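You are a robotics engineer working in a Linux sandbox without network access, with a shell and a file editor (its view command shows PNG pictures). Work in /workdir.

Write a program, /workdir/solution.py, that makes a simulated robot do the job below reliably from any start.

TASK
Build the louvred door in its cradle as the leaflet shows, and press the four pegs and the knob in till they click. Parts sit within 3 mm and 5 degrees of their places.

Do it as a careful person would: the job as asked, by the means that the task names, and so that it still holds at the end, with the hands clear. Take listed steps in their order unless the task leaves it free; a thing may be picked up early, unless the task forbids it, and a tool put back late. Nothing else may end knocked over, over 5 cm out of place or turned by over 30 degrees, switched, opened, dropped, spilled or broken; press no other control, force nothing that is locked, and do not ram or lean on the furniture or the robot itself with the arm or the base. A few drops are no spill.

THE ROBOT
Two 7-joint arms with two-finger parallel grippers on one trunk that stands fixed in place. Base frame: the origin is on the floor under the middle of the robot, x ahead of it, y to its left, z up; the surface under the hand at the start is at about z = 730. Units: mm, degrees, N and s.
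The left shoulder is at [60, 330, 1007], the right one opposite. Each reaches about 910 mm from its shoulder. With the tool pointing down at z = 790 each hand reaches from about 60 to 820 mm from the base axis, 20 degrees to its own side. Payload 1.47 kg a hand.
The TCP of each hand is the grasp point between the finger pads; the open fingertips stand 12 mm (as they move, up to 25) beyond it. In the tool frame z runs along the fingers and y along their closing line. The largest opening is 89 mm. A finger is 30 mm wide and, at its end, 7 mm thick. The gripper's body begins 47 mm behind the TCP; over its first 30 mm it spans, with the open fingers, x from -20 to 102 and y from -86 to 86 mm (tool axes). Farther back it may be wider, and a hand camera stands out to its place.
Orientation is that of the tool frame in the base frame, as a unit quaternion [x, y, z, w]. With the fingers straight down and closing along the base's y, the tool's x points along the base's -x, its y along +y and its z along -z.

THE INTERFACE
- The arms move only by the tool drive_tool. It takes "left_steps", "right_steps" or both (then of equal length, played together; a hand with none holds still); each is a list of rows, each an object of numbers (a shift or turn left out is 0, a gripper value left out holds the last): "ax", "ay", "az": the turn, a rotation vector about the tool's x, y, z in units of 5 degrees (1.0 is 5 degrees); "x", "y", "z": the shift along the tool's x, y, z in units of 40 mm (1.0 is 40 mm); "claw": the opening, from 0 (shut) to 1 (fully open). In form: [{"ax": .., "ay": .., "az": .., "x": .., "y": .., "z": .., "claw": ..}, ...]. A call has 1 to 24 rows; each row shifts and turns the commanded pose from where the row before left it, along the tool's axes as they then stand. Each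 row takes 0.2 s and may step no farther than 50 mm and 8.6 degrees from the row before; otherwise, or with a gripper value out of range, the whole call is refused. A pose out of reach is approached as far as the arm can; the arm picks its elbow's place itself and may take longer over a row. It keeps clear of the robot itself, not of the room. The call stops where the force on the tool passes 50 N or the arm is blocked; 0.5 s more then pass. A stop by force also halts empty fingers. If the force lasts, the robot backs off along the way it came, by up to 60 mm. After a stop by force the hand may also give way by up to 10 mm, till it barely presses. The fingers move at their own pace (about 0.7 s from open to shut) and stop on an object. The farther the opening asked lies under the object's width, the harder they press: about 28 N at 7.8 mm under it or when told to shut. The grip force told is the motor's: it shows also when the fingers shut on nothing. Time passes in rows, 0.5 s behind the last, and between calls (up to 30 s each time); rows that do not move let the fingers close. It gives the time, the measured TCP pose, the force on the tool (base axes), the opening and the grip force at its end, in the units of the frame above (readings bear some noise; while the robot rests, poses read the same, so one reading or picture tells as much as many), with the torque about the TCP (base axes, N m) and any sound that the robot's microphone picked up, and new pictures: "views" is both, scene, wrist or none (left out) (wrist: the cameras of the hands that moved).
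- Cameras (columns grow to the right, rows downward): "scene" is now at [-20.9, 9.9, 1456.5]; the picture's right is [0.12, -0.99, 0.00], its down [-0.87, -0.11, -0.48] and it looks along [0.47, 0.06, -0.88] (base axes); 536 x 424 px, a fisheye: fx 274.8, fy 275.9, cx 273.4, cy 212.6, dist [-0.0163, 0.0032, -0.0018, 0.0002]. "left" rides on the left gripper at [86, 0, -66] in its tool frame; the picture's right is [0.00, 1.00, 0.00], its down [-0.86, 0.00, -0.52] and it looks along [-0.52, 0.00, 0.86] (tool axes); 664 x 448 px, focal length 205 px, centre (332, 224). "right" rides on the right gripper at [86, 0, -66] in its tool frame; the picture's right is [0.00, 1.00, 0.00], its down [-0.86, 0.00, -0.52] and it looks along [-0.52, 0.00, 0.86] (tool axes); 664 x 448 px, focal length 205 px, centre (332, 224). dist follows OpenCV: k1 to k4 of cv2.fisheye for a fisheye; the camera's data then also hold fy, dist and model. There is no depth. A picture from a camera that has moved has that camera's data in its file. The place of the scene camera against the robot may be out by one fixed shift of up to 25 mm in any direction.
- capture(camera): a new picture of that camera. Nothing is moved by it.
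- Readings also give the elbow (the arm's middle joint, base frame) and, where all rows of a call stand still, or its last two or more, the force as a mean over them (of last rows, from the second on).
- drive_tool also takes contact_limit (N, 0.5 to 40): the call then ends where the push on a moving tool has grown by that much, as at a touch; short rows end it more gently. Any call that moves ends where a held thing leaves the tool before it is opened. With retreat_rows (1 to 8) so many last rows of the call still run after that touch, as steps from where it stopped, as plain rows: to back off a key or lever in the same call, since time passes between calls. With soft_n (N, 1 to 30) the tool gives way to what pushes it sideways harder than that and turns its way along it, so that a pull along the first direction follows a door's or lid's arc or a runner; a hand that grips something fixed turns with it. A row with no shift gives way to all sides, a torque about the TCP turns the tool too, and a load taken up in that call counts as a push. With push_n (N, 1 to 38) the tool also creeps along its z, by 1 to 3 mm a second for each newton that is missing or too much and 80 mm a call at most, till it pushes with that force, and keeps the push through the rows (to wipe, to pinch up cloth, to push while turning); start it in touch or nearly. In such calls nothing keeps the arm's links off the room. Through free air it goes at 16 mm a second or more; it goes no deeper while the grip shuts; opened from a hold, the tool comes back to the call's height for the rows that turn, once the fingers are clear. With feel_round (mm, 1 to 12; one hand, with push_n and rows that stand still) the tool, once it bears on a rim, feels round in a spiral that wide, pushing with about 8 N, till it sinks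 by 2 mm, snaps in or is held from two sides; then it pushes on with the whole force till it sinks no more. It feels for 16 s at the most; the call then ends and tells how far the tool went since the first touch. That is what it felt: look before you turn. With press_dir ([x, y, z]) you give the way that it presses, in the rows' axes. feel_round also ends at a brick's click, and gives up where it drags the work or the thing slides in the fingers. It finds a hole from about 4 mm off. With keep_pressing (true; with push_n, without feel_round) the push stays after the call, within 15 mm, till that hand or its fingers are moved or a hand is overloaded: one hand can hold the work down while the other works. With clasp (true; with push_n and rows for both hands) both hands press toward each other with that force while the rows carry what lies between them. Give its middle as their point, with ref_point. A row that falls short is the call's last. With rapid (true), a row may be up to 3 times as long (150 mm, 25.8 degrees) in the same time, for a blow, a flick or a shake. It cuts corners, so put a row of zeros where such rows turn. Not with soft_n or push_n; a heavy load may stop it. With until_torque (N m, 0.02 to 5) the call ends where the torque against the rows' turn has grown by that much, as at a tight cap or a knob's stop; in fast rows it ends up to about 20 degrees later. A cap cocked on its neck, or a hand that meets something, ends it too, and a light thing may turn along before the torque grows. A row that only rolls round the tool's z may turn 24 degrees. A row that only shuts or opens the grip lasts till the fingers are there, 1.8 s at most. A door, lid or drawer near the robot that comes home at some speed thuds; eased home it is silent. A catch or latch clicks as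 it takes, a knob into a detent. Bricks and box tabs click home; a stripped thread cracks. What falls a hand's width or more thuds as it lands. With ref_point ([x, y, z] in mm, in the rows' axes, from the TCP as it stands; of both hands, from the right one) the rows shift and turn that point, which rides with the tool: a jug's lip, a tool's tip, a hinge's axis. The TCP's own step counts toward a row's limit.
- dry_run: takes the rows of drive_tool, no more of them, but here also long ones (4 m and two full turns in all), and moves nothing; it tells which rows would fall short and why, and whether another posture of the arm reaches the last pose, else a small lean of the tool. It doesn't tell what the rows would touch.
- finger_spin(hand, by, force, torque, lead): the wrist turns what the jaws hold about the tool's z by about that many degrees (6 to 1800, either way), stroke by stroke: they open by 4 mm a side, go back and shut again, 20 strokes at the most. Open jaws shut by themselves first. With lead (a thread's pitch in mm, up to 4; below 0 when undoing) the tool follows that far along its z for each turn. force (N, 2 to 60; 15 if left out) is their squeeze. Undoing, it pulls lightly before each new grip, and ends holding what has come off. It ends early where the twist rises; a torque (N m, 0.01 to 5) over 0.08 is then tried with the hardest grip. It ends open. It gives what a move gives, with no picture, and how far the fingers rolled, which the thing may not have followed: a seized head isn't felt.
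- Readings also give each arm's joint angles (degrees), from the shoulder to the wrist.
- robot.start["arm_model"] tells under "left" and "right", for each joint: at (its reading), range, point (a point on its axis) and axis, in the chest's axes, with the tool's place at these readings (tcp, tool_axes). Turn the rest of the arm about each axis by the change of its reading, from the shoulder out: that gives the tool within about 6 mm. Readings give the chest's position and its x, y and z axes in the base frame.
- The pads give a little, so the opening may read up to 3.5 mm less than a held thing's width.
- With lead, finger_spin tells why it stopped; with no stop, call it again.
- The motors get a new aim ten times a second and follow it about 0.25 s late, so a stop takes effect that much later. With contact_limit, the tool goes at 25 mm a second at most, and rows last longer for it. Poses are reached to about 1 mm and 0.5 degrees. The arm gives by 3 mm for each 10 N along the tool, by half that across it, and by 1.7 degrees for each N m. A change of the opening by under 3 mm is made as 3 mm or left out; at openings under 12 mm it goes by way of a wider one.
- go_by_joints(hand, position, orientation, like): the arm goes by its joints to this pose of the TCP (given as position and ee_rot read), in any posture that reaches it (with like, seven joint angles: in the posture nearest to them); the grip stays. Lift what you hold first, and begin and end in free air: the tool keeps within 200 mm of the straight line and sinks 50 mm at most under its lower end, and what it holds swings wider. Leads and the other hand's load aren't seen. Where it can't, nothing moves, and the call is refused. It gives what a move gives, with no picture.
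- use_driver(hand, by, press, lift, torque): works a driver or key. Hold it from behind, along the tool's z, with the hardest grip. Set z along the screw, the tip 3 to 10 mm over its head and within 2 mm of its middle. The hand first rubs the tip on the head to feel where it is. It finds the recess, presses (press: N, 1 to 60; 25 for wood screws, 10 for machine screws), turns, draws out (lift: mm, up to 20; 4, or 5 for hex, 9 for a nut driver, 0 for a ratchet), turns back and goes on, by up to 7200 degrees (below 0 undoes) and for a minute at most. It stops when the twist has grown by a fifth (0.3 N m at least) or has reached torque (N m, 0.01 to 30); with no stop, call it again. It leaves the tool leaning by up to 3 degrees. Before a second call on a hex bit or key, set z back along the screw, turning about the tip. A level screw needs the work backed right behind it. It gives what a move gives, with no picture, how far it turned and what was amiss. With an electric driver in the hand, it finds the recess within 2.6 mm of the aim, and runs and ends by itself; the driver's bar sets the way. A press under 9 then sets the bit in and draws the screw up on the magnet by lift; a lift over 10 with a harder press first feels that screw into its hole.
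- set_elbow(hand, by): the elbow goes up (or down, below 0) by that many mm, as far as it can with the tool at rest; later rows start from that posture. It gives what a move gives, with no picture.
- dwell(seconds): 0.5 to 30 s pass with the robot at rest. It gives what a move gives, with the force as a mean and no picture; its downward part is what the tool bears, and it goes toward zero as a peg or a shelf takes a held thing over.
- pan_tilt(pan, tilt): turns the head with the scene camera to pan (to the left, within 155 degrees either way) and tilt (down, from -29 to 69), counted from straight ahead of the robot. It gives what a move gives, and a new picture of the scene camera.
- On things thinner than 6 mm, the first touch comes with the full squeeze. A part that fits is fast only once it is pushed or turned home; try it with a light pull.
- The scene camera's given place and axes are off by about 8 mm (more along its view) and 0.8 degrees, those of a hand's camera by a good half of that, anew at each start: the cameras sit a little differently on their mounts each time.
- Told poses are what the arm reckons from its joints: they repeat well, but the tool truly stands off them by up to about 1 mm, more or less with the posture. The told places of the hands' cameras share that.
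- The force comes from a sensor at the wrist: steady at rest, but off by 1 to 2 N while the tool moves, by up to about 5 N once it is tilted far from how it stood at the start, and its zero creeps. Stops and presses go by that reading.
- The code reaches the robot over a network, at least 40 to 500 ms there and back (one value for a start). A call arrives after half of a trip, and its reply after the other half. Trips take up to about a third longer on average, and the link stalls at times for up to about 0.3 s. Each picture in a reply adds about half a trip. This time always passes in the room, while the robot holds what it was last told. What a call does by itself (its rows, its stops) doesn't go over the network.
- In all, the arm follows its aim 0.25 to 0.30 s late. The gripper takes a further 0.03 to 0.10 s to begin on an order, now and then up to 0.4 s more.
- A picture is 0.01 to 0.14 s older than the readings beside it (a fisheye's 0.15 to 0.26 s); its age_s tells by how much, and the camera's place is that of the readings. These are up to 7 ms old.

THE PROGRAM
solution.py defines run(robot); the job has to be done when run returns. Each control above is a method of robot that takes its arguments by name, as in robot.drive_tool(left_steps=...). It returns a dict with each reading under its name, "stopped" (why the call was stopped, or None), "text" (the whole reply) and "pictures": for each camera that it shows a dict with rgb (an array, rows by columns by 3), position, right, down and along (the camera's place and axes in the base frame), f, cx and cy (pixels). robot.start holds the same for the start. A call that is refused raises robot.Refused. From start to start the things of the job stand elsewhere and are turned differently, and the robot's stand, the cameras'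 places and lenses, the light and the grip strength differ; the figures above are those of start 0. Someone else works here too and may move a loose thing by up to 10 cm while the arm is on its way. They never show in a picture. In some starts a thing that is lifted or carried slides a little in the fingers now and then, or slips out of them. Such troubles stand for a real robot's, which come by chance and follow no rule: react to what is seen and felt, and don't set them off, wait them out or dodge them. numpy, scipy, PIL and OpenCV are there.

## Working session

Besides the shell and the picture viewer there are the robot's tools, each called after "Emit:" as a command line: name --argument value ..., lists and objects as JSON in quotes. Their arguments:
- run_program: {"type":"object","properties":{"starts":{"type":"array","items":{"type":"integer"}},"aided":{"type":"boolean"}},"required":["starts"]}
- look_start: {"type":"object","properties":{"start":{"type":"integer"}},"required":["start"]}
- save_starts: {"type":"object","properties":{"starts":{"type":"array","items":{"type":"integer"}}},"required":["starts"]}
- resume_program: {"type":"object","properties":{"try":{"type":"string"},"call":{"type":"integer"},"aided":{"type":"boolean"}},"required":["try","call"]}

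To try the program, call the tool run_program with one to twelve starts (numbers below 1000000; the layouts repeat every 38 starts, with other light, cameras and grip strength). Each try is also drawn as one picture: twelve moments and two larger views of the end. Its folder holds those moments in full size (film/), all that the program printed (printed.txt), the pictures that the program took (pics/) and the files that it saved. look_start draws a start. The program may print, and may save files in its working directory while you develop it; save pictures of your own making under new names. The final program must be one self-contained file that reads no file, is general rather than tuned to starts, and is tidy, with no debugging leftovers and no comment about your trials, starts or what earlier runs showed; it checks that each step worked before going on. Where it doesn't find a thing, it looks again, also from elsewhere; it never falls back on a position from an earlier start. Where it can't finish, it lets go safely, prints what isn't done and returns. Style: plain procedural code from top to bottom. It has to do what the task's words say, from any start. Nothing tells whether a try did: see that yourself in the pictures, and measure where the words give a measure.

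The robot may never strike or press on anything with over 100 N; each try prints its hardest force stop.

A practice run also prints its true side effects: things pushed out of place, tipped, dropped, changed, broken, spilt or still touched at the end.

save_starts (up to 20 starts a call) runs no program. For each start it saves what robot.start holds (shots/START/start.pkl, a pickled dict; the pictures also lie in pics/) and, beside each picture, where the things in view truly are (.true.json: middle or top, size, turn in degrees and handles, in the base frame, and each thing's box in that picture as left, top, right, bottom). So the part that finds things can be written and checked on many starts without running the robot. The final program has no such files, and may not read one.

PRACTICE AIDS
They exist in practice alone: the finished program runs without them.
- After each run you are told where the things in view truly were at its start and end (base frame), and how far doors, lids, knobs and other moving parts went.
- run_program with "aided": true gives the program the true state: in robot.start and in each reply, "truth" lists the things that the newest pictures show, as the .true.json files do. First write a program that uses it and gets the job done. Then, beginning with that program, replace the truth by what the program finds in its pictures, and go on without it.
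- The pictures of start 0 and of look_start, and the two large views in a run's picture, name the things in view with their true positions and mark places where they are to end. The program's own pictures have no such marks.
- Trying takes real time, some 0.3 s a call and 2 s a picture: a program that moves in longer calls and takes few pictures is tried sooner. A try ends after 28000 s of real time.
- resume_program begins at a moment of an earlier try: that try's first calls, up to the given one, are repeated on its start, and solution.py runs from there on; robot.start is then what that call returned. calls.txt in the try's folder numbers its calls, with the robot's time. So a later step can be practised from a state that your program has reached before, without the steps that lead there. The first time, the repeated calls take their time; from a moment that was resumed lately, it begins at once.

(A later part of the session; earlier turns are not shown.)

```bash
cd /workdir; ls; wc -l src/* dev/*.py | tail -60; cat src/10_head.py src/20_models.py
```

```text
dev
pics
runs
shots
solution.py
src
start0
viz
    86 src/10_head.py
   221 src/20_models.py
   182 src/30_vision.py
   324 src/40_find.py
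   304 src/50_plan.py
   191 src/60_move.py
   324 src/70_job.py
    50 dev/ba.py
    39 dev/base0.py
    57 dev/base1.py
     7 dev/build.py
     5 dev/dump.py
    20 dev/e1.py
    11 dev/e10.py
     9 dev/e11.py
    17 dev/e12.py
    16 dev/e13.py
    13 dev/e14.py
    41 dev/e15.py
    34 dev/e16.py
    51 dev/e2.py
    32 dev/e3.py
    15 dev/e4.py
    21 dev/e5.py
    11 dev/e6.py
    22 dev/e7.py
    23 dev/e8.py
    12 dev/e9.py
    37 dev/e9lib.py
    56 dev/fake.py
    20 dev/g1.py
    32 dev/kin0.py
   110 dev/lib.py
    16 dev/m1.py
    22 dev/m2.py
    28 dev/m3.py
    18 dev/m4.py
     6 dev/m5.py
    30 dev/m6.py
     3 dev/p1.py
    12 dev/sheet.py
    14 dev/sheet2.py
    14 dev/slides.py
     7 dev/t1.py
     6 dev/t10.py
     7 dev/t2.py
    14 dev/t3.py
    31 dev/t4.py
    10 dev/t5.py
    14 dev/t6.py
    24 dev/t7.py
    14 dev/t8.py
     7 dev/t9.py
   103 dev/tail.py
    16 dev/up.py
     9 dev/v1.py
    10 dev/v2.py
    11 dev/v3.py
   119 dev/vis0.py
  2958 total
"""Builds the louvred door in its cradle: hinge stile, rails, slats, knob stile, four pegs, knob.

The hand cameras find every part by fitting edge models to their pictures. Grasps and arm paths are
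searched against a box model of the bench, and each part is looked at again once it is let go.
Lengths are mm, angles degrees, poses 4 x 4 matrices in the base frame.
"""
import itertools

import cv2
import numpy as np
from scipy.sparse.csgraph import dijkstra
from scipy.spatial.transform import Rotation

HANDS = ('left', 'right')
TABLE = 730.0
BENCH = np.array([[150., -620, 722], [900, 700, 1050]])     # the space in which parts are looked for
X, Y, Z = np.eye(3)

THINGS = []     # the known things: kind and pose, with grip while held and seat once built in
CLUTTER = []    # boxes around things that are no part of the job
MOUNT = {}      # hand -> camera pose in the tool frame
GREY = {}       # hand -> the bench's colour in that camera
ARM = {}        # hand -> kinematic model
GRASPS = {}     # kind of part -> the ways to hold it
STATE = {}      # the robot and its last readings
RANDOM = np.random.default_rng(0)


class Trouble(Exception):
    """A step did not go as planned."""


# ---------------------------------------------------------------- geometry

def turn(vector):
    vector = np.asarray(vector, float)
    return Rotation.from_rotvec(vector.reshape(-1, 3), degrees=True).as_matrix().reshape(vector.shape + (3,))


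def turn_of(R):
    return Rotation.from_matrix(R).as_rotvec(degrees=True)


def frame(R=np.eye(3), p=(0, 0, 0)):
    R, p = np.asarray(R, float), np.asarray(p, float)
    T = np.zeros(np.broadcast_shapes(R.shape[:-2], p.shape[:-1]) + (4, 4))
    T[..., :3, :3], T[..., :3, 3], T[..., 3, 3] = R, p, 1
    return T


def shift(vector):
    return frame(p=vector)


def spin(vector):
    return frame(turn(vector))


def twist(six):
    return frame(turn(six[..., 3:]), six[..., :3])


def inverse(T):
    R = np.swapaxes(T[..., :3, :3], -1, -2)
    return frame(R, -(R @ T[..., :3, 3:])[..., 0])


def apply(T, points):
    return points @ np.swapaxes(T[..., :3, :3], -1, -2) + T[..., None, :3, 3]


def norm(v):
    return np.linalg.norm(v, axis=-1)


def unit(v):
    return v / np.maximum(norm(v), 1e-9)[..., None]


def heading(T):
    return np.degrees(np.arctan2(T[..., 1, 0], T[..., 0, 0]))


def pointing(yaw, pitch=0):
    """A tool that points down, turned by yaw and with its fingers swung forward by pitch."""
    return turn(yaw * Z) @ turn((180 - pitch) * Y)


# ---------------------------------------------------------------- the parts
# An edge is (start, end, normal of one face, normal of the other); a box is (low corner, high corner).

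def centred(x, y, z0, z1):
    return (-x / 2, -y / 2, z0), (x / 2, y / 2, z1)


def box_edges(box):
    box, edges = np.array(box, float), []
    for k, side_i, side_j in itertools.product(range(3), (0, 1), (0, 1)):
        i, j = (k + 1) % 3, (k + 2) % 3
        ends = box.copy()
        ends[:, i], ends[:, j] = box[side_i, i], box[side_j, j]
        edges.append([*ends, np.eye(3)[i] * (2 * side_i - 1), np.eye(3)[j] * (2 * side_j - 1)])
    return edges


def outline(corners, normal):
    return [[corners[i - 1], corners[i], normal, normal] for i in range(len(corners))]


def slot_rim(T, width, length):
    corners = np.array([[1, 1, 0], [1, -1, 0], [-1, -1, 0], [-1, 1, 0]]) * (width / 2, length / 2, 0)
    return outline(apply(T, corners), T[:3, 2])


def round_rim(centre, normal, radius):
    spokes = turn(np.arange(16)[:, None] * 22.5 * normal) @ np.roll(normal, 1)
    return outline(centre + 1.01 * radius * spokes, normal)


def barrel_edges(radius, z0, z1):
    spokes = turn(np.arange(16)[:, None] * 22.5 * Z) @ X
    return [[radius * s + z0 * Z, radius * s + z1 * Z, turn(11.25 * Z) @ s, turn(-11.25 * Z) @ s] for s in spokes]


def shape(boxes, edges, flips=(), step=3.0, is_round=False):
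    """Samples the edges and lists the turns that leave the shape as it is. The samples of one edge err together."""
    edges = np.array(edges, float)
    length = norm(edges[:, 1] - edges[:, 0])
    counts = np.maximum(np.where(length < 5, 1, 3), length // step).astype(int)
    weights = 1 / (0.1 + 0.02 * counts * np.where(length < 5, 16, 1))
    index = np.repeat(np.arange(len(edges)), counts)
    along = np.concatenate([(np.arange(c) + 0.8) / (c + 0.6) for c in counts])[:, None]
    start, end, face1, face2 = edges[index].transpose(1, 0, 2)
    bend = np.sum(face1 * face2, axis=1)
    boxes = np.array(boxes, float)
    return dict(boxes=boxes, edges=edges, points=start + along * (end - start), tangent=unit(end - start), weight=weights[index],
                faces=np.stack([face1, face2], 1), smooth=(bend > 0.8) & (bend < 0.99), round=is_round,
                cores=boxes * (0.65, 0.65, 1) if is_round else boxes,
                flips=np.array([np.eye(4)] + [spin(180 * axis) for axis in flips]))


def stile_shape(side):
    """A stile with its slots on top (side 1) or underneath (side -1), and its holes toward -x."""
    box = centred(28, 340, -17, 17)
    edges = box_edges(box)
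    for y, slant, width, length in [(y, SLANT, 6, 30) for y in SLAT_Y] + [(y, 0, 10.4, 28.4) for y in RAIL_Y]:
        edges += slot_rim(frame(turn(slant * Z), (0, y, 17 * side)) @ spin(90 * (1 - side) * Y), width, length)
    for y in RAIL_Y:
        edges += round_rim(np.array([-14, y, 5 * side]), -X, 4.2)
    if side < 0:
        edges += round_rim(np.array([-14, 0, KNOB_Z]), -X, 4.7)
    return shape([box], edges)


def rail_shape():
    boxes = [centred(28, 40, -60, 60), centred(10, 28, 60, 84), centred(10, 28, -84, -60)]
    edges = sum(map(box_edges, boxes), [])
    for side, z in itertools.product((-1, 1), (-72, 72)):
        edges += round_rim(np.array([5 * side, 0, z]), side * X, 4.2)
    return shape(boxes, edges, flips=(X, Y, Z), step=2.5)


def turned_shape(*steps):
    """A round part from steps of (radius, z0, z1), tip first."""
    edges = []
    for radius, z0, z1 in steps:
        edges += barrel_edges(radius, z0, z1) + round_rim(z0 * Z, -Z, radius) + round_rim(z1 * Z, Z, radius)
    return shape([centred(2 * r, 2 * r, z0, z1) for r, z0, z1 in steps], edges, step=1.5, is_round=True)


def cradle_shape():
    base, trough = ((-45, -190, 0), (85, 190, 16.3)), ((-30, -185, 16.3), (34, 185, 61.3))
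    posts = [((16, y - 12, 61.3), (34, y + 12, 229.3)) for y in (-158, 158)]
    walls = [((-30, -185, 16), (34, 185, 50)), ((-30, -185, 50), (-14.3, 185, 61)), ((14.3, -185, 50), (34, 185, 61)),
             ((-15, -185, 50), (15, -170.5, 61)), ((-15, 170.5, 50), (15, 185, 61))]
    edges = sum(map(box_edges, [base, trough] + posts), []) + slot_rim(shift(61.3 * Z), 28.6, 340.8)
    return shape([base] + walls + posts, edges)


def slat_block_shape():
    box = centred(200, 176, 0, 23.5)
    return shape([box], box_edges(box), flips=(Z,))


def rail_block_shape():
    box = centred(120, 190, 0, 30)
    edges = box_edges(box)
    for y in (-40, 40):
        edges += slot_rim(shift((35, y, 30)), 11, 29)
    for y in (-38, 0, 38, 76):
        edges += round_rim(np.array([-35, y, 30]), Z, 4.5)
    return shape([box], edges)


def rack_shape():
    boxes = [centred(120, 180, 0, 5)] + [((-60, y - 10, 0), (60, y + 10, 16)) for y in (-100, 100)]
    return shape(boxes + [((-6, y - 6, 16), (6, y + 6, 40)) for y in (-100, 100)], sum(map(box_edges, boxes), []))


def finger_shape():
    """What the camera sees of a finger, from the middle of its pad's end."""
    pad, plate = ((-14.6, 0.25, -38), (14.6, 1.5, -2.1)), ((-15, 1.5, -22), (15, 6.1, -2.1))
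    rib = (-8, 6, -35), (8, 12.9, -12.7)
    edges = [e for e in box_edges(pad) if e[0][1] == e[1][1] < 1 and e[1][2] > -10]
    edges += [e for e in box_edges(plate) + box_edges(rib) if e[1][1] > 6 and e[1][2] > -15]
    return shape([pad, plate, rib], edges, step=1.5)


SLANT = 35
SLAT_Y = 28 * np.arange(-4, 5)
RAIL_Y = (-150, 150)
KNOB_Z = 4
SHAPES = {
    'cradle': cradle_shape(), 'slat block': slat_block_shape(), 'rail block': rail_block_shape(),
    'hinge stile': stile_shape(1), 'knob stile': stile_shape(-1), 'rail': rail_shape(),
    'slat': shape([centred(6, 30, -72.5, 72.5)], box_edges(centred(6, 30, -72.5, 72.5)), flips=(X, Y, Z), step=2.5),
    'rack': rack_shape(), 'finger': finger_shape(),
    'peg': turned_shape((4, -21, 1), (6, 1, 21)),
    'knob': turned_shape((4.5, -16.5, -6.5), (7, -6.5, 0.5), (12, 0.5, 16.5)),
}
FIXTURES = ('cradle', 'rail block', 'slat block')
COUNTS = {'hinge stile': 1, 'knob stile': 1, 'rail': 2, 'slat': 9, 'peg': 4, 'knob': 1}

# Colours against the grey bench, as redness, warmth and brightness (see tints), and their spread.
WOOD = (-0.03, 0.6, 0.1), (0.11, 0.25, 0.7)
COLOURS = {'hinge stile': WOOD, 'knob stile': WOOD, 'rail': WOOD, 'slat': ((0.02, 0.75, 0), (0.12, 0.3, 0.7)),
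           'peg': ((0.1, 0.29, -0.78), (0.075, 0.14, 0.42)), 'knob': ((0, -0.04, 0.75), (0.08, 0.12, 0.3))}

# Where the parts are kept: block, and poses in the block's frame.
STORES = {
    'slat': ('slat block', [shift((x, y, 78.5)) for x in (-70, 0, 70) for y in (-60, 0, 60)]),
    'rail': ('rail block', [shift((35, y, 90)) for y in (-40, 40)]),
    'peg': ('rail block', [shift((-35, y, 29)) for y in (-38, 0, 38, 76)]),
    'knob': ('rail block', [shift((-35, -76, 36.5))]),
}


def all_of(kind):
    return [t for t in THINGS if t['kind'] == kind]


def the(kind):
    return all_of(kind)[0]


def without(*things):
    return [t for t in THINGS if not any(t is other for other in things)]


def gripper_boxes(width):
    """The hand in the tool frame at this opening: pads first, then ribs, knuckles, body and camera."""
    half, tip = width / 2, fingertip(width)
    finger = [((-15.5, half, tip - 40), (15.5, half + 7, tip)),
              ((-8, half, tip - 30), (8, half + 13.5, tip - 6.5)),
              ((-10, half, tip - 42), (10, half + 19, tip - 30)),
              ((-17, half, tip - 55), (17, half + 25, tip - 40)),
              ((-19, min(half, 12), -75), (19, max(half + 36, 55), tip - 55))]
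    boxes = []
    for (x0, y0, z0), (x1, y1, z1) in finger:
        boxes += [((x0, y0, z0), (x1, y1, z1)), ((x0, -y1, z0), (x1, -y0, z1))]
    return np.array(boxes + [centred(44, 112, -77, -47), centred(62, 112, -110, -77), centred(78, 112, -150, -110),
                             centred(92, 104, -295, -150), ((76, -17, -98), (108, 17, -60)),
                             ((30, -12, -150), (98, 12, -92))], float)


def fingertip(width):
    return np.sqrt(55 ** 2 - (width / 2 - 9) ** 2) - 29.9


def solids(T, boxes):
    """The boxes at the poses T, as frames at their middles and half sizes."""
    return T[..., None, :, :] @ shift(boxes.mean(axis=-2)), (boxes[..., 1, :] - boxes[..., 0, :]) / 2


def joined(parts):
    frames, halves = zip(*parts)
    return np.concatenate(frames, -3), np.concatenate(halves, -2)


def solids_of(things, key='boxes'):
    return joined([solids(t['pose'], SHAPES[t['kind']][key]) for t in things] + [solids(np.eye(4), np.zeros((0, 2, 3)))])


def gaps(A, half_a, B, half_b):
    """The gap between pairs of boxes along their best separating axis; below zero they overlap."""
    relative = inverse(A) @ B
    R, middle = relative[:, :3, :3], relative[:, :3, 3:]
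    own, other = np.broadcast_to(np.eye(3), R.shape), R.transpose(0, 2, 1)
    crossed = np.cross(own[:, :, None], other[:, None]).reshape(-1, 9, 3)
    axes = np.concatenate([own, other, np.where(norm(crossed)[..., None] > 1e-3, unit(crossed), X)], 1)
    return (abs(axes @ middle) - abs(axes) @ half_a[..., None] - abs(axes @ R) @ half_b[..., None]).max(axis=(1, 2))


def clearance(movers, obstacles, cap=20):
    """For each pose and box of the movers, the gap to the nearest obstacle, up to cap."""
    (frames, half), (others, other_half) = movers, obstacles
    A, half = frames.reshape(-1, 4, 4), np.broadcast_to(half, frames.shape[:-2] + (3,)).reshape(-1, 3)
    extent = (abs(A[:, :3, :3]) @ half[..., None])[..., 0] + cap
    other_extent = (abs(others[:, :3, :3]) @ other_half[..., None])[..., 0]
    low, high = others[:, :3, 3] - other_extent, others[:, :3, 3] + other_extent
    out = np.full(len(A), float(cap))
    for first in range(0, len(A), 1000):
        lows, highs = (A[first:first + 1000, :3, 3] + side * extent[first:first + 1000] for side in (-1, 1))
        near = np.flatnonzero(np.all((low < highs.max(0)) & (high > lows.min(0)), axis=1))
        a, b = np.nonzero(np.all([(lows[:, k, None] < high[near, k]) & (highs[:, k, None] > low[near, k]) for k in range(3)], axis=0))
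        np.minimum.at(out, first + a, gaps(A[first + a], half[first + a], others[near[b]], other_half[near[b]]))
    return out.reshape(frames.shape[:-2])
```

```bash
cd /workdir; cat src/30_vision.py
```

```text
# ---------------------------------------------------------------- pictures and edge fitting

CAMERA = frame(np.array([Y, turn(-121.07 * Y) @ Z, turn(-31.07 * Y) @ Z]).T, (86.5, 0, -66))


def make_view(hand, picture, readings):
    axes = Rotation.from_matrix(np.array([picture['right'], picture['down'], picture['along']]).T).as_matrix()
    rgb = picture['rgb']
    view = dict(hand=hand, tool=frame(axes @ CAMERA[:3, :3].T, readings[hand + '_position']), rgb=rgb,
                image=cv2.GaussianBlur(rgb.astype(np.float32), (0, 0), 0.6), f=picture['f'],
                centre=np.array([picture['cx'], picture['cy']]) - 0.5, width=readings[hand + '_grip_width'])
    mask_hand(view)
    return view


def mask_hand(view):
    """Marks the pixels that are free of the hand itself and of the picture's border."""
    rows, columns = view['rgb'].shape[:2]
    grid = np.stack(np.meshgrid(np.arange(0.5, columns, 2), np.arange(0.5, rows, 2)), -1)
    mount = MOUNT[view['hand']]
    far = mount[:3, 3] + 400 * rays(view, grid.reshape(-1, 2)) @ view['tool'][:3, :3]
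    frames, half = solids(np.eye(4), gripper_boxes(view['width'])[:-3])
    covered = blocked(mount[:3, 3], far, frames, half + 1.2).reshape(grid.shape[:2])
    view['free'] = np.zeros((rows, columns), bool)
    view['free'][4:-4, 4:-4] = ~covered.repeat(2, 0).repeat(2, 1)[4:rows - 4, 4:columns - 4]


def camera(view):
    return view['tool'] @ MOUNT[view['hand']]


def rays(view, pixels):
    flat = (pixels - view['centre']) / view['f']
    return unit(np.concatenate([flat, np.ones_like(flat[..., :1])], -1)) @ camera(view)[:3, :3].T


def project(view, points):
    C = camera(view)
    local = (points - C[:3, 3]) @ C[:3, :3]
    return local[..., :2] / np.maximum(local[..., 2:], 1e-3) * view['f'] + view['centre']


def pixel_index(view, pixels):
    rows, columns = view['free'].shape
    return (np.clip(pixels[..., 1] + 0.5, 0, rows - 1).astype(int),
            np.clip(pixels[..., 0] + 0.5, 0, columns - 1).astype(int))


def blocked(eye, points, frames, half):
    """Whether one of the boxes lies between the eye and each point."""
    out = np.zeros(len(points), bool)
    sight = points - eye
    length = norm(sight)
    for T, size in zip(frames, half):
        middle = T[:3, 3] - eye
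        near = np.flatnonzero((middle @ middle - (sight @ middle / length) ** 2 < size @ size) & ~out)
        origin, way = -middle @ T[:3, :3], sight[near] @ T[:3, :3] + 1e-9
        first, second = (-size - origin) / way, (size - origin) / way
        enter, leave = np.minimum(first, second).max(1), np.maximum(first, second).min(1)
        out[near] = (enter < leave) & (enter < 1) & (leave > 0)
    return out


def facing(model, eye, chosen=slice(None)):
    """Which edge samples of a shape show from an eye that is given in the shape's own frame."""
    toward = unit(eye[..., None, :] - model['points'][chosen])
    one, other = (np.sum(toward * model['faces'][chosen, k], -1) for k in (0, 1))
    return np.where(model['smooth'][chosen], one * other < 0, np.maximum(one, other) > 0.1)


def visible(view, things):
    """For each thing, the edge samples that this view can show."""
    eye = camera(view)[:3, 3]
    chosen, points = [], []
    for thing in things:
        model = SHAPES[thing['kind']]
        world = apply(thing['pose'], model['points'])
        shown = facing(model, apply(inverse(thing['pose']), eye[None])[0])
        shown &= thing['view'] is view if 'view' in thing else view['free'][pixel_index(view, project(view, world))]
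        chosen.append(np.flatnonzero(shown))
        points.append(world[shown])
    present = {id(t): t for t in [*THINGS, *things] if t.get('view', view) is view}
    frames, half = solids_of(present.values(), 'cores')
    hidden = np.split(blocked(eye, np.concatenate(points), frames, half - 0.6), np.cumsum([len(c) for c in chosen]))
    return [c[~h] for c, h in zip(chosen, hidden)]


def match_edges(view, thing, chosen, reach):
    """Looks across each sample for the picture's edge: points, normals, offsets (px) and weights."""
    model = SHAPES[thing['kind']]
    points = apply(thing['pose'], model['points'][chosen])
    pixels = project(view, points)
    along = unit(project(view, points + 0.1 * model['tangent'][chosen] @ thing['pose'][:3, :3].T) - pixels)
    across = along[:, ::-1] * (-1, 1)
    steps = np.arange(-reach - 1, reach + 1.01, 0.5)
    lines = []
    for side in (-1, 0, 1):
        at = (pixels[:, None] + steps[:, None] * across[:, None] + side * along[:, None]).astype(np.float32)
        lines.append(cv2.remap(view['image'], at[..., 0], at[..., 1], cv2.INTER_CUBIC, borderMode=cv2.BORDER_REPLICATE))
    profile = sum(lines) / 3
    slope, askew = norm(profile[:, 2:] - profile[:, :-2]), norm(lines[2] - lines[0])[:, 2:-2] / 2
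    middle = slope[:, 1:-1]
    peak = (middle >= slope[:, 2:]) & (middle > slope[:, :-2]) & (askew < 0.6 * middle)
    merit = peak * np.sqrt(middle) * np.exp(-(steps[2:-2] / reach) ** 2)
    row, best = np.arange(len(points)), merit.argmax(1) + 1
    before, top, after = slope[row, best - 1], slope[row, best], slope[row, best + 1]
    offset = steps[best + 1] + 0.25 * np.clip((before - after) / np.minimum(before - 2 * top + after, -1e-6), -1, 1)
    contrast = top / (25 + profile[row, best + 1].mean(1))
    return points, across, offset, np.clip((contrast - 0.025) / 0.075, 0, 1) * (merit.max(1) > 0)


def freedom(things, shifts, turns, pivot=None):
    """Lets things move as one in a fit, by about so many mm and degrees along and about the pivot's axes."""
    pivot = shift(things[0]['pose'][:3, 3]) if pivot is None else pivot
    return things, pivot, np.r_[np.ones(3) * shifts, np.ones(3) * turns]


def fit(views, freedoms, reaches=(4, 3, 2, 1.5), calibrate=False):
    """Moves things, and with calibrate the cameras too, till their edges lie on those in the pictures."""
    things = list({id(t): t for group, _, _ in freedoms for t in group}.values())
    spread = [s for _, _, s in freedoms]
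    if calibrate:
        spread += [np.repeat((4, 0.4), 3)] * 2 + [np.repeat((0.3, 0.05), 3)] * len(views)
    spread = np.concatenate(spread)
    total = np.zeros(len(spread))
    for stage, reach in enumerate(reaches):
        if stage % 2 == 0:
            seen = [visible(view, things) for view in views]
        blocks = []
        for v, view in enumerate(views):
            C = camera(view)
            for thing, chosen in zip(things, seen[v]):
                if len(chosen) < 3:
                    continue
                points, across, offset, weight = match_edges(view, thing, chosen, reach)
                local = (points - C[:3, 3]) @ C[:3, :3]
                pull = np.c_[across, -np.sum(across * local[:, :2], 1) / local[:, 2]] * view['f'] / local[:, 2:]
                pull = pull @ C[:3, :3].T
                movers = [(k, pivot, 1) for k, (group, pivot, _) in enumerate(freedoms) if any(t is thing for t in group)]
                if calibrate:
                    movers.append((len(freedoms) + HANDS.index(view['hand']), C, -1))
                if calibrate and 'view' not in thing:
                    movers.append((len(freedoms) + 2 + v, C, -1))
                jacobian = np.hstack([sign * np.c_[pull @ P[:3, :3], np.radians(np.cross(points - P[:3, 3], pull)) @ P[:3, :3]]
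                                      for _, P, sign in movers])
                columns = np.concatenate([6 * k + np.arange(6) for k, _, _ in movers])
                blocks.append((columns, jacobian, offset, weight * SHAPES[thing['kind']]['weight'][chosen]))
        step = np.zeros(len(spread))
        for scale in (0.6, 0.3, 0.2, 0.2):
            normal, right = np.diag(spread ** -2.0), -total / spread ** 2
            for columns, jacobian, offset, weight in blocks:
                robust = weight / (1 + ((offset - jacobian @ step[columns]) / (scale * reach)) ** 2)
                normal[np.ix_(columns, columns)] += jacobian.T @ (robust[:, None] * jacobian)
                right[columns] += jacobian.T @ (robust * offset)
            step = np.linalg.solve(normal, right)
        total += step
        moves = [twist(six) for six in step.reshape(-1, 6)]
        for (group, pivot, _), move in zip(freedoms, moves):
            for thing in group:
                thing['pose'] = pivot @ move @ inverse(pivot) @ thing['pose']
        if calibrate:
            for hand, move in zip(HANDS, moves[len(freedoms):]):
                MOUNT[hand] = MOUNT[hand] @ move
            for view, move in zip(views, moves[len(freedoms) + 2:]):
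                before, view['tool'] = view['tool'], camera(view) @ move @ inverse(MOUNT[view['hand']])
                for finger in [t for t in things if t.get('view') is view]:
                    finger['pose'] = view['tool'] @ inverse(before) @ finger['pose']


def support(views, thing):
    """The share of a thing's edges in view that the pictures bear out."""
    hits, total = 0, 5
    for view in views:
        chosen = visible(view, [thing])[0]
        if len(chosen):
            _, _, offset, contrast = match_edges(view, thing, chosen, 1.5)
            weight = np.sqrt(SHAPES[thing['kind']]['weight'][chosen])
            hits += np.sum(weight * np.sqrt(contrast) * np.exp(-(offset / 0.9) ** 4))
            total += weight.sum()
    return hits / total
```

```bash
cd /workdir; cat src/40_find.py
```

```text
# ---------------------------------------------------------------- finding things

def edge_map(view):
    """For eight directions, how well each pixel would do for an edge that runs that way."""
    if 'edges' not in view:
        dx, dy = (cv2.Sobel(view['image'], -1, *order) / 8 for order in ((1, 0), (0, 1)))
        doubled = np.sum((dx + 1j * dy) ** 2, axis=2)
        slope = np.sqrt(doubled) / (25 + view['image'].mean(2))
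        edges = cv2.Canny((1e4 * slope.real).astype(np.int16), (1e4 * slope.imag).astype(np.int16), 350, 600, L2gradient=True)
        layers = []
        for k in range(8):
            wanted = (edges > 0) & (np.cos(np.angle(doubled) - np.pi * (k / 4 + 1)) > 0.77)
            near = np.exp(-(cv2.distanceTransform((~wanted).astype(np.uint8), cv2.DIST_L2, 3) / 2) ** 2)
            layers.append(near - 0.7 * cv2.blur(near, (21, 21)) - 0.1)
        view['edges'] = np.array(layers, np.float16)
    return view['edges']


def evidence(view, points, tangents, masked=True):
    pixels = project(view, points)
    way = project(view, points + tangents) - pixels
    layer = np.round(np.arctan2(way[..., 1], way[..., 0]) * 8 / np.pi).astype(int) % 8
    at = pixel_index(view, pixels)
    return edge_map(view)[(layer, *at)].astype(float) * (view['unexplained'][at] if masked else 1)


def pose_scores(views, kind, poses, count, masked=True):
    """How well about count edge samples of a shape at each of these poses agree with the pictures."""
    model = SHAPES[kind]
    chosen = slice(0, None, max(1, len(model['points']) // count) | 1)
    points, tangents = apply(poses, model['points'][chosen]), model['tangent'][chosen] @ poses[:, :3, :3].transpose(0, 2, 1)
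    total, back = np.zeros(len(poses)), inverse(poses)
    for view in views:
        shown = facing(model, apply(back, camera(view)[None, :3, 3])[:, 0], chosen)
        total += np.bincount(np.nonzero(shown)[0], evidence(view, points[shown], tangents[shown], masked), len(poses))
    return total / points.shape[1]


def fingers_in(view):
    pad = shift((0, view['width'] / 2, fingertip(view['width'])))
    return [dict(kind='finger', view=view, pose=view['tool'] @ spin(side * Z) @ pad) for side in (0, 180)]


def calibrate_on_fingers(views):
    """Finds how each hand camera sits on its mount from where it sees that hand's fingers."""
    for hand, (reach, step) in itertools.product(HANDS, ((12, 1.5), (1.5, 0.5))):
        offsets = shift(list(itertools.product(np.arange(-reach, reach + 0.1, step), repeat=3)))
        scores = sum(pose_scores([v], 'finger', v['tool'] @ inverse(offsets) @ inverse(v['tool']) @ finger['pose'], 40, False)
                     for v in views if v['hand'] == hand for finger in fingers_in(v))
        MOUNT[hand] = offsets[scores.argmax()] @ MOUNT[hand]
    fit(views, [freedom(sum(map(fingers_in, views), []), 1e-3, 1e-3)], (2, 1.5), calibrate=True)
    for view in views:
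        mask_hand(view)


def mask_known(view):
    """Marks the pixels that lie on no edge of a known thing."""
    known = np.zeros(view['free'].shape, np.uint8)
    for thing, chosen in zip(THINGS, visible(view, THINGS) if THINGS else []):
        model = SHAPES[thing['kind']]
        points = model['points'][chosen] + np.array([-1, 0, 1])[:, None, None] * model['tangent'][chosen]
        known[pixel_index(view, project(view, apply(thing['pose'], points)))] = 1
    view['unexplained'] = view['free'] & (cv2.dilate(known, np.ones((3, 3))) == 0)


def flat_lines(view, shortest):
    """The straight edges of a picture that no known thing accounts for."""
    if 'lines' not in view:
        found = cv2.createLineSegmentDetector(scale=1.0).detect(view['image'][..., 0].astype(np.uint8))[0]
        view['lines'] = np.zeros((0, 2, 2)) if found is None else found.reshape(-1, 2, 2).astype(float)
    lines = view['lines'][norm(view['lines'][:, 1] - view['lines'][:, 0]) > shortest]
    return lines[view['unexplained'][pixel_index(view, along_lines(lines, 8))].mean(1) > 0.45]


def along_lines(lines, count):
    return lines[:, :1] + ((np.arange(count) + 0.5) / count)[:, None] * (lines[:, 1:] - lines[:, :1])


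def space_lines(views, shortest):
    """Straight edges in space from pairs of pictures, best first, and their scores in all the pictures."""
    flat = [flat_lines(view, shortest) for view in views]
    sights = [rays(view, lines) for view, lines in zip(views, flat)]
    planes = [unit(np.cross(s[:, 0], s[:, 1])) for s in sights]
    eyes = [camera(view)[:3, 3] for view in views]
    found, sources = [np.zeros((0, 2, 3))], [np.zeros((0, 2), int)]
    for i, j in itertools.combinations(range(len(views)), 2):
        depth = (planes[j] @ (eyes[j] - eyes[i])) / (sights[i] @ planes[j].T + 1e-9)
        height = eyes[i][2] + depth * sights[i][..., 2:]
        likely = np.all((depth > 40) & (height > BENCH[0, 2]) & (height < BENCH[1, 2]), axis=1)
        a, b = np.nonzero(likely & (abs(planes[i] @ planes[j].T) < 0.98))
        lines = eyes[i] + depth[a, :, b][..., None] * sights[i][a]
        start, way = flat[j][b, :1], flat[j][b, 1:] - flat[j][b, :1]
        span = np.sort(np.sum((project(views[j], lines) - start) * way, -1) / np.sum(way * way, -1), axis=1)
        shared = np.minimum(span[:, 1], 1) - np.maximum(span[:, 0], 0)
        good = (shared > 0.5 * np.maximum(span[:, 1] - span[:, 0], 1)) & np.all((lines > BENCH[0]) & (lines < BENCH[1]), axis=(1, 2))
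        found.append(lines[good])
        sources.append(np.c_[a[good] + 10000 * i, b[good] + 10000 * j])
    lines, sources = np.concatenate(found), np.concatenate(sources)
    points, tangents = along_lines(lines, 6), unit(lines[:, 1:] - lines[:, :1])
    scores = sum(np.maximum(evidence(view, points, tangents).mean(1), -0.1) for view in views)
    used, kept = set(), []
    for k in np.argsort(-scores)[:np.sum(scores > 1.2)]:
        if not used.issuperset(sources[k]):
            kept.append(k)
        used.update(sources[k])
    return lines[kept], scores[kept]


def line_frames(starts, ends, hints):
    way = unit(ends - starts)
    side = unit(np.cross(hints, way) + 1e-6 * np.cross(Y, way))
    return frame(np.stack([side, np.cross(way, side), way], -1), starts)


def poses_on_lines(kind, lines):
    """Poses that lay one of a shape's long edges on one of the lines."""
    model = SHAPES[kind]
    length = norm(model['edges'][:, 1] - model['edges'][:, 0])
    edges, anchors = model['edges'][length > 0.6 * length.max()][::16 if model['round'] else 1], []
    for anchor in np.concatenate([line_frames(edges[:, k], edges[:, 1 - k], edges[:, 2]) for k in (0, 1)]):
        if not any(abs(model['flips'] @ anchor - other)[:, :3, 2:].max(axis=(1, 2)).min() < 0.01 for other in anchors):
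            anchors.append(anchor)
    share = norm(lines[:, 1] - lines[:, 0]) / length.max()
    lines = lines[(share > 0.25) & (share < (2.2 if model['round'] else 1.15))][:300]
    ends = np.concatenate([line_frames(lines[:, k], lines[:, 1 - k], Z) for k in (0, 1)])
    rolls = spin(np.arange(0, 360, 30 if model['round'] else 15)[:, None] * Z)
    return ((ends[:, None] @ rolls)[:, :, None] @ inverse(np.array(anchors))).reshape(-1, 4, 4)


def upright(poses, height=None):
    places = poses[..., :3, 3] if height is None else poses[..., :3, 3] * (1, 1, 0) + height * Z
    return frame(turn(heading(poses)[..., None] * Z), places)


def lowest(kind, poses):
    frames, half = solids(poses, SHAPES[kind]['boxes'])
    return (frames[..., 2, 3] - np.sum(abs(frames[..., 2, :3]) * half, -1)).min(-1)


def apart(kind, poses, other):
    """How far the ends of a shape at these poses lie from where they are at the other pose, mm."""
    model = SHAPES[kind]
    ends = np.array([model['boxes'][:, 0].min(0), model['boxes'][:, 1].max(0)]) * ((0, 0, 1) if model['round'] else 1)
    ends = np.concatenate([ends, ends * (-1, 1, 1)])
    return norm(apply(poses, ends)[..., None, :, :] - apply(other @ model['flips'], ends)).max(-1).min(-1)


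def overlap(kind, poses):
    """How deep a shape at these poses runs into known things. Parts may stand in the blocks."""
    others = [t for t in THINGS if 'block' not in kind + t['kind'] or {kind, t['kind']} <= set(FIXTURES)]
    return -clearance(solids(poses, SHAPES[kind]['cores']), solids_of(others, 'cores'), 0).min(-1)


def tints(pixels):
    return np.log(pixels + 4) @ np.array([[1, -2, 1], [1, 0, -1], [1 / 3, 1 / 3, 1 / 3]]).T


def measure_grey(views):
    bench = np.array(list(itertools.product(range(300, 650, 10), range(-400, 400, 10), [TABLE + 1])))
    frames, half = solids_of(THINGS)
    for hand in HANDS:
        samples = []
        for view in [v for v in views if v['hand'] == hand]:
            at = pixel_index(view, project(view, bench))
            samples.append(view['image'][at][view['free'][at] & ~blocked(camera(view)[:3, 3], bench, frames, half)])
        GREY[hand] = np.median(tints(np.concatenate(samples)), axis=0)


def colour_map(view, kind):
    """How much each pixel has a part's colour, from 0 to 1."""
    if kind not in view:
        colour, spread = COLOURS[kind]
        view[kind] = np.exp(-0.5 * norm((tints(view['image']) - GREY[view['hand']] - colour) / spread) ** 2).astype(np.float32)
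    return view[kind] * view['free']


def colour_sum(views, kind, points):
    return sum(colour_map(view, kind)[pixel_index(view, project(view, points))] for view in views)


def spine(kind, count=9):
    """Points along a shape's long axis."""
    boxes = SHAPES[kind]['boxes']
    low, high = boxes[:, 0].min(0), boxes[:, 1].max(0)
    return along_lines(np.array([[low, high]]) * (high - low == max(high - low)), count)[0]


def colour_share(views, thing):
    """The share of a part's unhidden length that has the right colour."""
    points, (frames, half) = apply(thing['pose'], spine(thing['kind'], 15)), solids_of(without(thing), 'cores')
    values = [[0]]
    for view in views:
        at = pixel_index(view, project(view, points))
        shown = view['free'][at] & ~blocked(camera(view)[:3, 3], points, frames, half)
        values.append(np.minimum(1, 2.5 * colour_map(view, thing['kind'])[at][shown]))
    return np.concatenate(values).mean()


def poses_on_colour(views, kind):
    """Poses of a small round part around the points that have its colour in several pictures."""
    heights, spots = np.arange(TABLE + 4, BENCH[1, 2], 2), [np.zeros((0, 3))]
    for view in views:
        blurred = cv2.GaussianBlur(colour_map(view, kind), (0, 0), 2)
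        sight = rays(view, np.argwhere((blurred == cv2.dilate(blurred, np.ones((7, 7)))) & (blurred > 0.25))[:, ::-1])
        eye = camera(view)[:3, 3]
        sight = sight[sight[:, 2] < -0.2]
        points = eye + ((heights - eye[2]) / sight[:, 2:])[..., None] * sight[:, None]
        scores = colour_sum(views, kind, points) * np.all((points > BENCH[0]) & (points < BENCH[1]), -1)
        spots.append(points[np.arange(len(points)), (scores - heights / 200).argmax(1)][scores.max(1) > 0.8])
    spots = np.concatenate(spots)
    near = clearance(solids(shift(spots), np.zeros((1, 2, 3))), solids_of(THINGS), 40)[:, 0]
    spots = spots[np.minimum(near, spots[:, 2] - TABLE) < 32]
    spots, seeds = spots[np.argsort(-colour_sum(views, kind, spots))], []
    while len(spots) and len(seeds) < 60:
        seeds.append(spots[0])
        spots = spots[norm(spots - spots[0]) > 6]
    leans = [turn(yaw * Z) @ turn(tilt * X) for tilt, step in ((0, 360), (25, 45), (50, 30), (72, 20), (90, 10), (108, 20), (180, 360))
             for yaw in range(0, 360, step)]
    return (shift(np.reshape(seeds, (-1, 1, 1, 3))) @ frame(leans)[:, None] @ shift(np.arange(-15, 16, 5)[:, None] * Z)).reshape(-1, 4, 4)


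def distinct(kind, poses, count):
    out = []
    while len(poses) and len(out) < count:
        out.append(poses[0])
        poses = poses[apart(kind, poses, poses[0]) > 8]
    return np.reshape(out, (-1, 4, 4))


def best_poses(views, kind, poses, keep):
    """The few distinct poses that, after some nudging, agree best with the pictures."""
    def colour(some):
        return colour_sum(views, kind, apply(some, spine(kind, 5))).mean(1) if kind in COLOURS else np.zeros(len(some))

    def score(some, count):
        return pose_scores(views, kind, some, count) + 0.15 * colour(some) - 2 * (some[:, 2, 2] < 0.9) * ('stile' in kind)

    if kind in COLOURS:
        poses = poses[np.argsort(-colour(poses))[:15000]]
    poses = poses[np.argsort(-score(poses, 30))[:3000]]
    poses = distinct(kind, poses[overlap(kind, poses) < 6], 80)
    extent = abs(SHAPES[kind]['boxes']).max(axis=(0, 1))
    free = np.r_[1, 1, 1, 57 / np.hypot(np.roll(extent, 1), np.roll(extent, 2))] * ((1, 1, 0, 0, 0, 1) if kind in FIXTURES else 1)
    nudges = np.concatenate([np.zeros((1, 6)), np.diag(free), -np.diag(free)])
    for step in (4, 3, 2, 2, 1):
        scores = score((poses[:, None] @ twist(step * nudges)).reshape(-1, 4, 4), 60).reshape(len(poses), len(nudges))
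        gain = np.maximum(scores - scores[:, :1], 0)
        poses = poses @ twist(step * gain @ nudges / (gain.max(1, keepdims=True) + 1e-9))
    return distinct(kind, poses[np.argsort(-score(poses, 120))], keep)


def merit(views, thing):
    """From 0 to 1, how well the pictures bear out a thing's edges and colour."""
    edges = support(views, thing)
    return edges * colour_share(views, thing) ** 0.5 if thing['kind'] in COLOURS else edges


def rests(thing):
    """Whether a part lies on the bench or touches a known thing."""
    gap = clearance(solids_of([thing]), solids_of(without(thing))).min()
    return min(gap, lowest(thing['kind'], thing['pose']) - TABLE) < (20 if 'stile' in thing['kind'] else 3)


def search(views, kind, count, least=0.5):
    """Adds up to count things of this kind, as far as the pictures show them."""
    if count < 1:
        return
    model, tried = SHAPES[kind], []
    for view in views:
        mask_known(view)
    poses = poses_on_colour(views, kind) if model['round'] else poses_on_lines(kind, space_lines(views, 12)[0])
    if kind in FIXTURES:
        poses = upright(poses[(poses[:, 2, 2] > 0.985) & (abs(poses[:, 2, 3] - TABLE) < 12)], TABLE)
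    else:
        poses = poses[poses[:, 0, 3] < max(t['pose'][0, 3] for t in THINGS if t['kind'] in FIXTURES) + 125]
    poses = poses[lowest(kind, poses) > TABLE - 10]
    for pose in best_poses(views, kind, poses, 20 if model['round'] else 3 + 3 * count):
        thing = dict(kind=kind, pose=pose)
        loose = freedom([thing], (5, 5, 0.1), (0.02, 0.02, 3)) if kind in FIXTURES else freedom([thing], 4, 8)
        fit(views, [loose], (2, 2, 1.5) if model['round'] else (4, 3, 2, 1.5))
        toppled = 'stile' in kind and thing['pose'][2, 2] < 0.9
        tried.append((merit(views, thing) * (1 if rests(thing) and not toppled else 0.85), thing))
    for value, thing in sorted(tried, key=lambda pair: -pair[0]):
        if count and value > least and overlap(kind, thing['pose']) < 2:
            thing['merit'] = value
            THINGS.append(thing)
            count -= 1


def take_stock(views, kinds):
    """Adds the parts of these kinds that stand in their places in the blocks."""
    guesses = [dict(kind=kind, pose=the(STORES[kind][0])['pose'] @ pose) for kind in kinds for pose in STORES[kind][1]]
    guesses = [t for t in guesses if all(apart(t['kind'], t['pose'], o['pose']) > 15 for o in all_of(t['kind']))]
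    THINGS.extend(guesses)
    fit(views, [freedom([t], (2, 2, 0.5), 2) for t in guesses])
    for t in guesses: t['merit'] = merit(views, t)
    THINGS[:] = without(*[t for t in guesses if merit(views, t) < 0.55])
    return guesses


def bare_bench(view):
    """Marks the pixels that show nothing but the bench, lit or in shadow."""
    redness, warmth, brightness = np.moveaxis(tints(cv2.blur(view['image'], (3, 3))) - GREY[view['hand']], -1, 0)
    grey = (abs(redness) < 0.1) & (abs(warmth) < 0.17) & (brightness > -0.9) & (brightness < 0.3) & view['free']
    return cv2.erode(grey.astype(np.uint8), np.ones((5, 5))) > 0


def map_clutter(views):
    """Notes as columns what stands on the bench and is no part of the job."""
    for view in views:
        mask_known(view)
    lines, scores = space_lines(views, 6)
    points = along_lines(lines[scores > 1.5], 12).reshape(-1, 3)
    columns = along_lines(np.stack([points, points * (1, 1, 0) + TABLE * Z], 1), 8)
    seen_through = sum(bare_bench(view)[pixel_index(view, project(view, columns))] for view in views).sum(1)
    to_known = clearance(solids(shift(columns), np.zeros((1, 2, 3))), solids_of(THINGS))[..., 0]
    on_bench = (points[:, 0] > the('rail block')['pose'][0, 3] - 80) & (points[:, 2] > TABLE + 14)
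    points = points[on_bench & (seen_through < 2) & (to_known[:, 0] > 9) & (to_known.min(1) > 4)]
    tops = {}
    for cell, height in zip(map(tuple, np.round(points[:, :2] / 10) * 10), points[:, 2]):
        tops[cell] = max(tops.get(cell, 0), height)
    CLUTTER[:] = [((x - 4, y - 4, TABLE), (x + 4, y + 4, z)) for (x, y), z in tops.items()]
```

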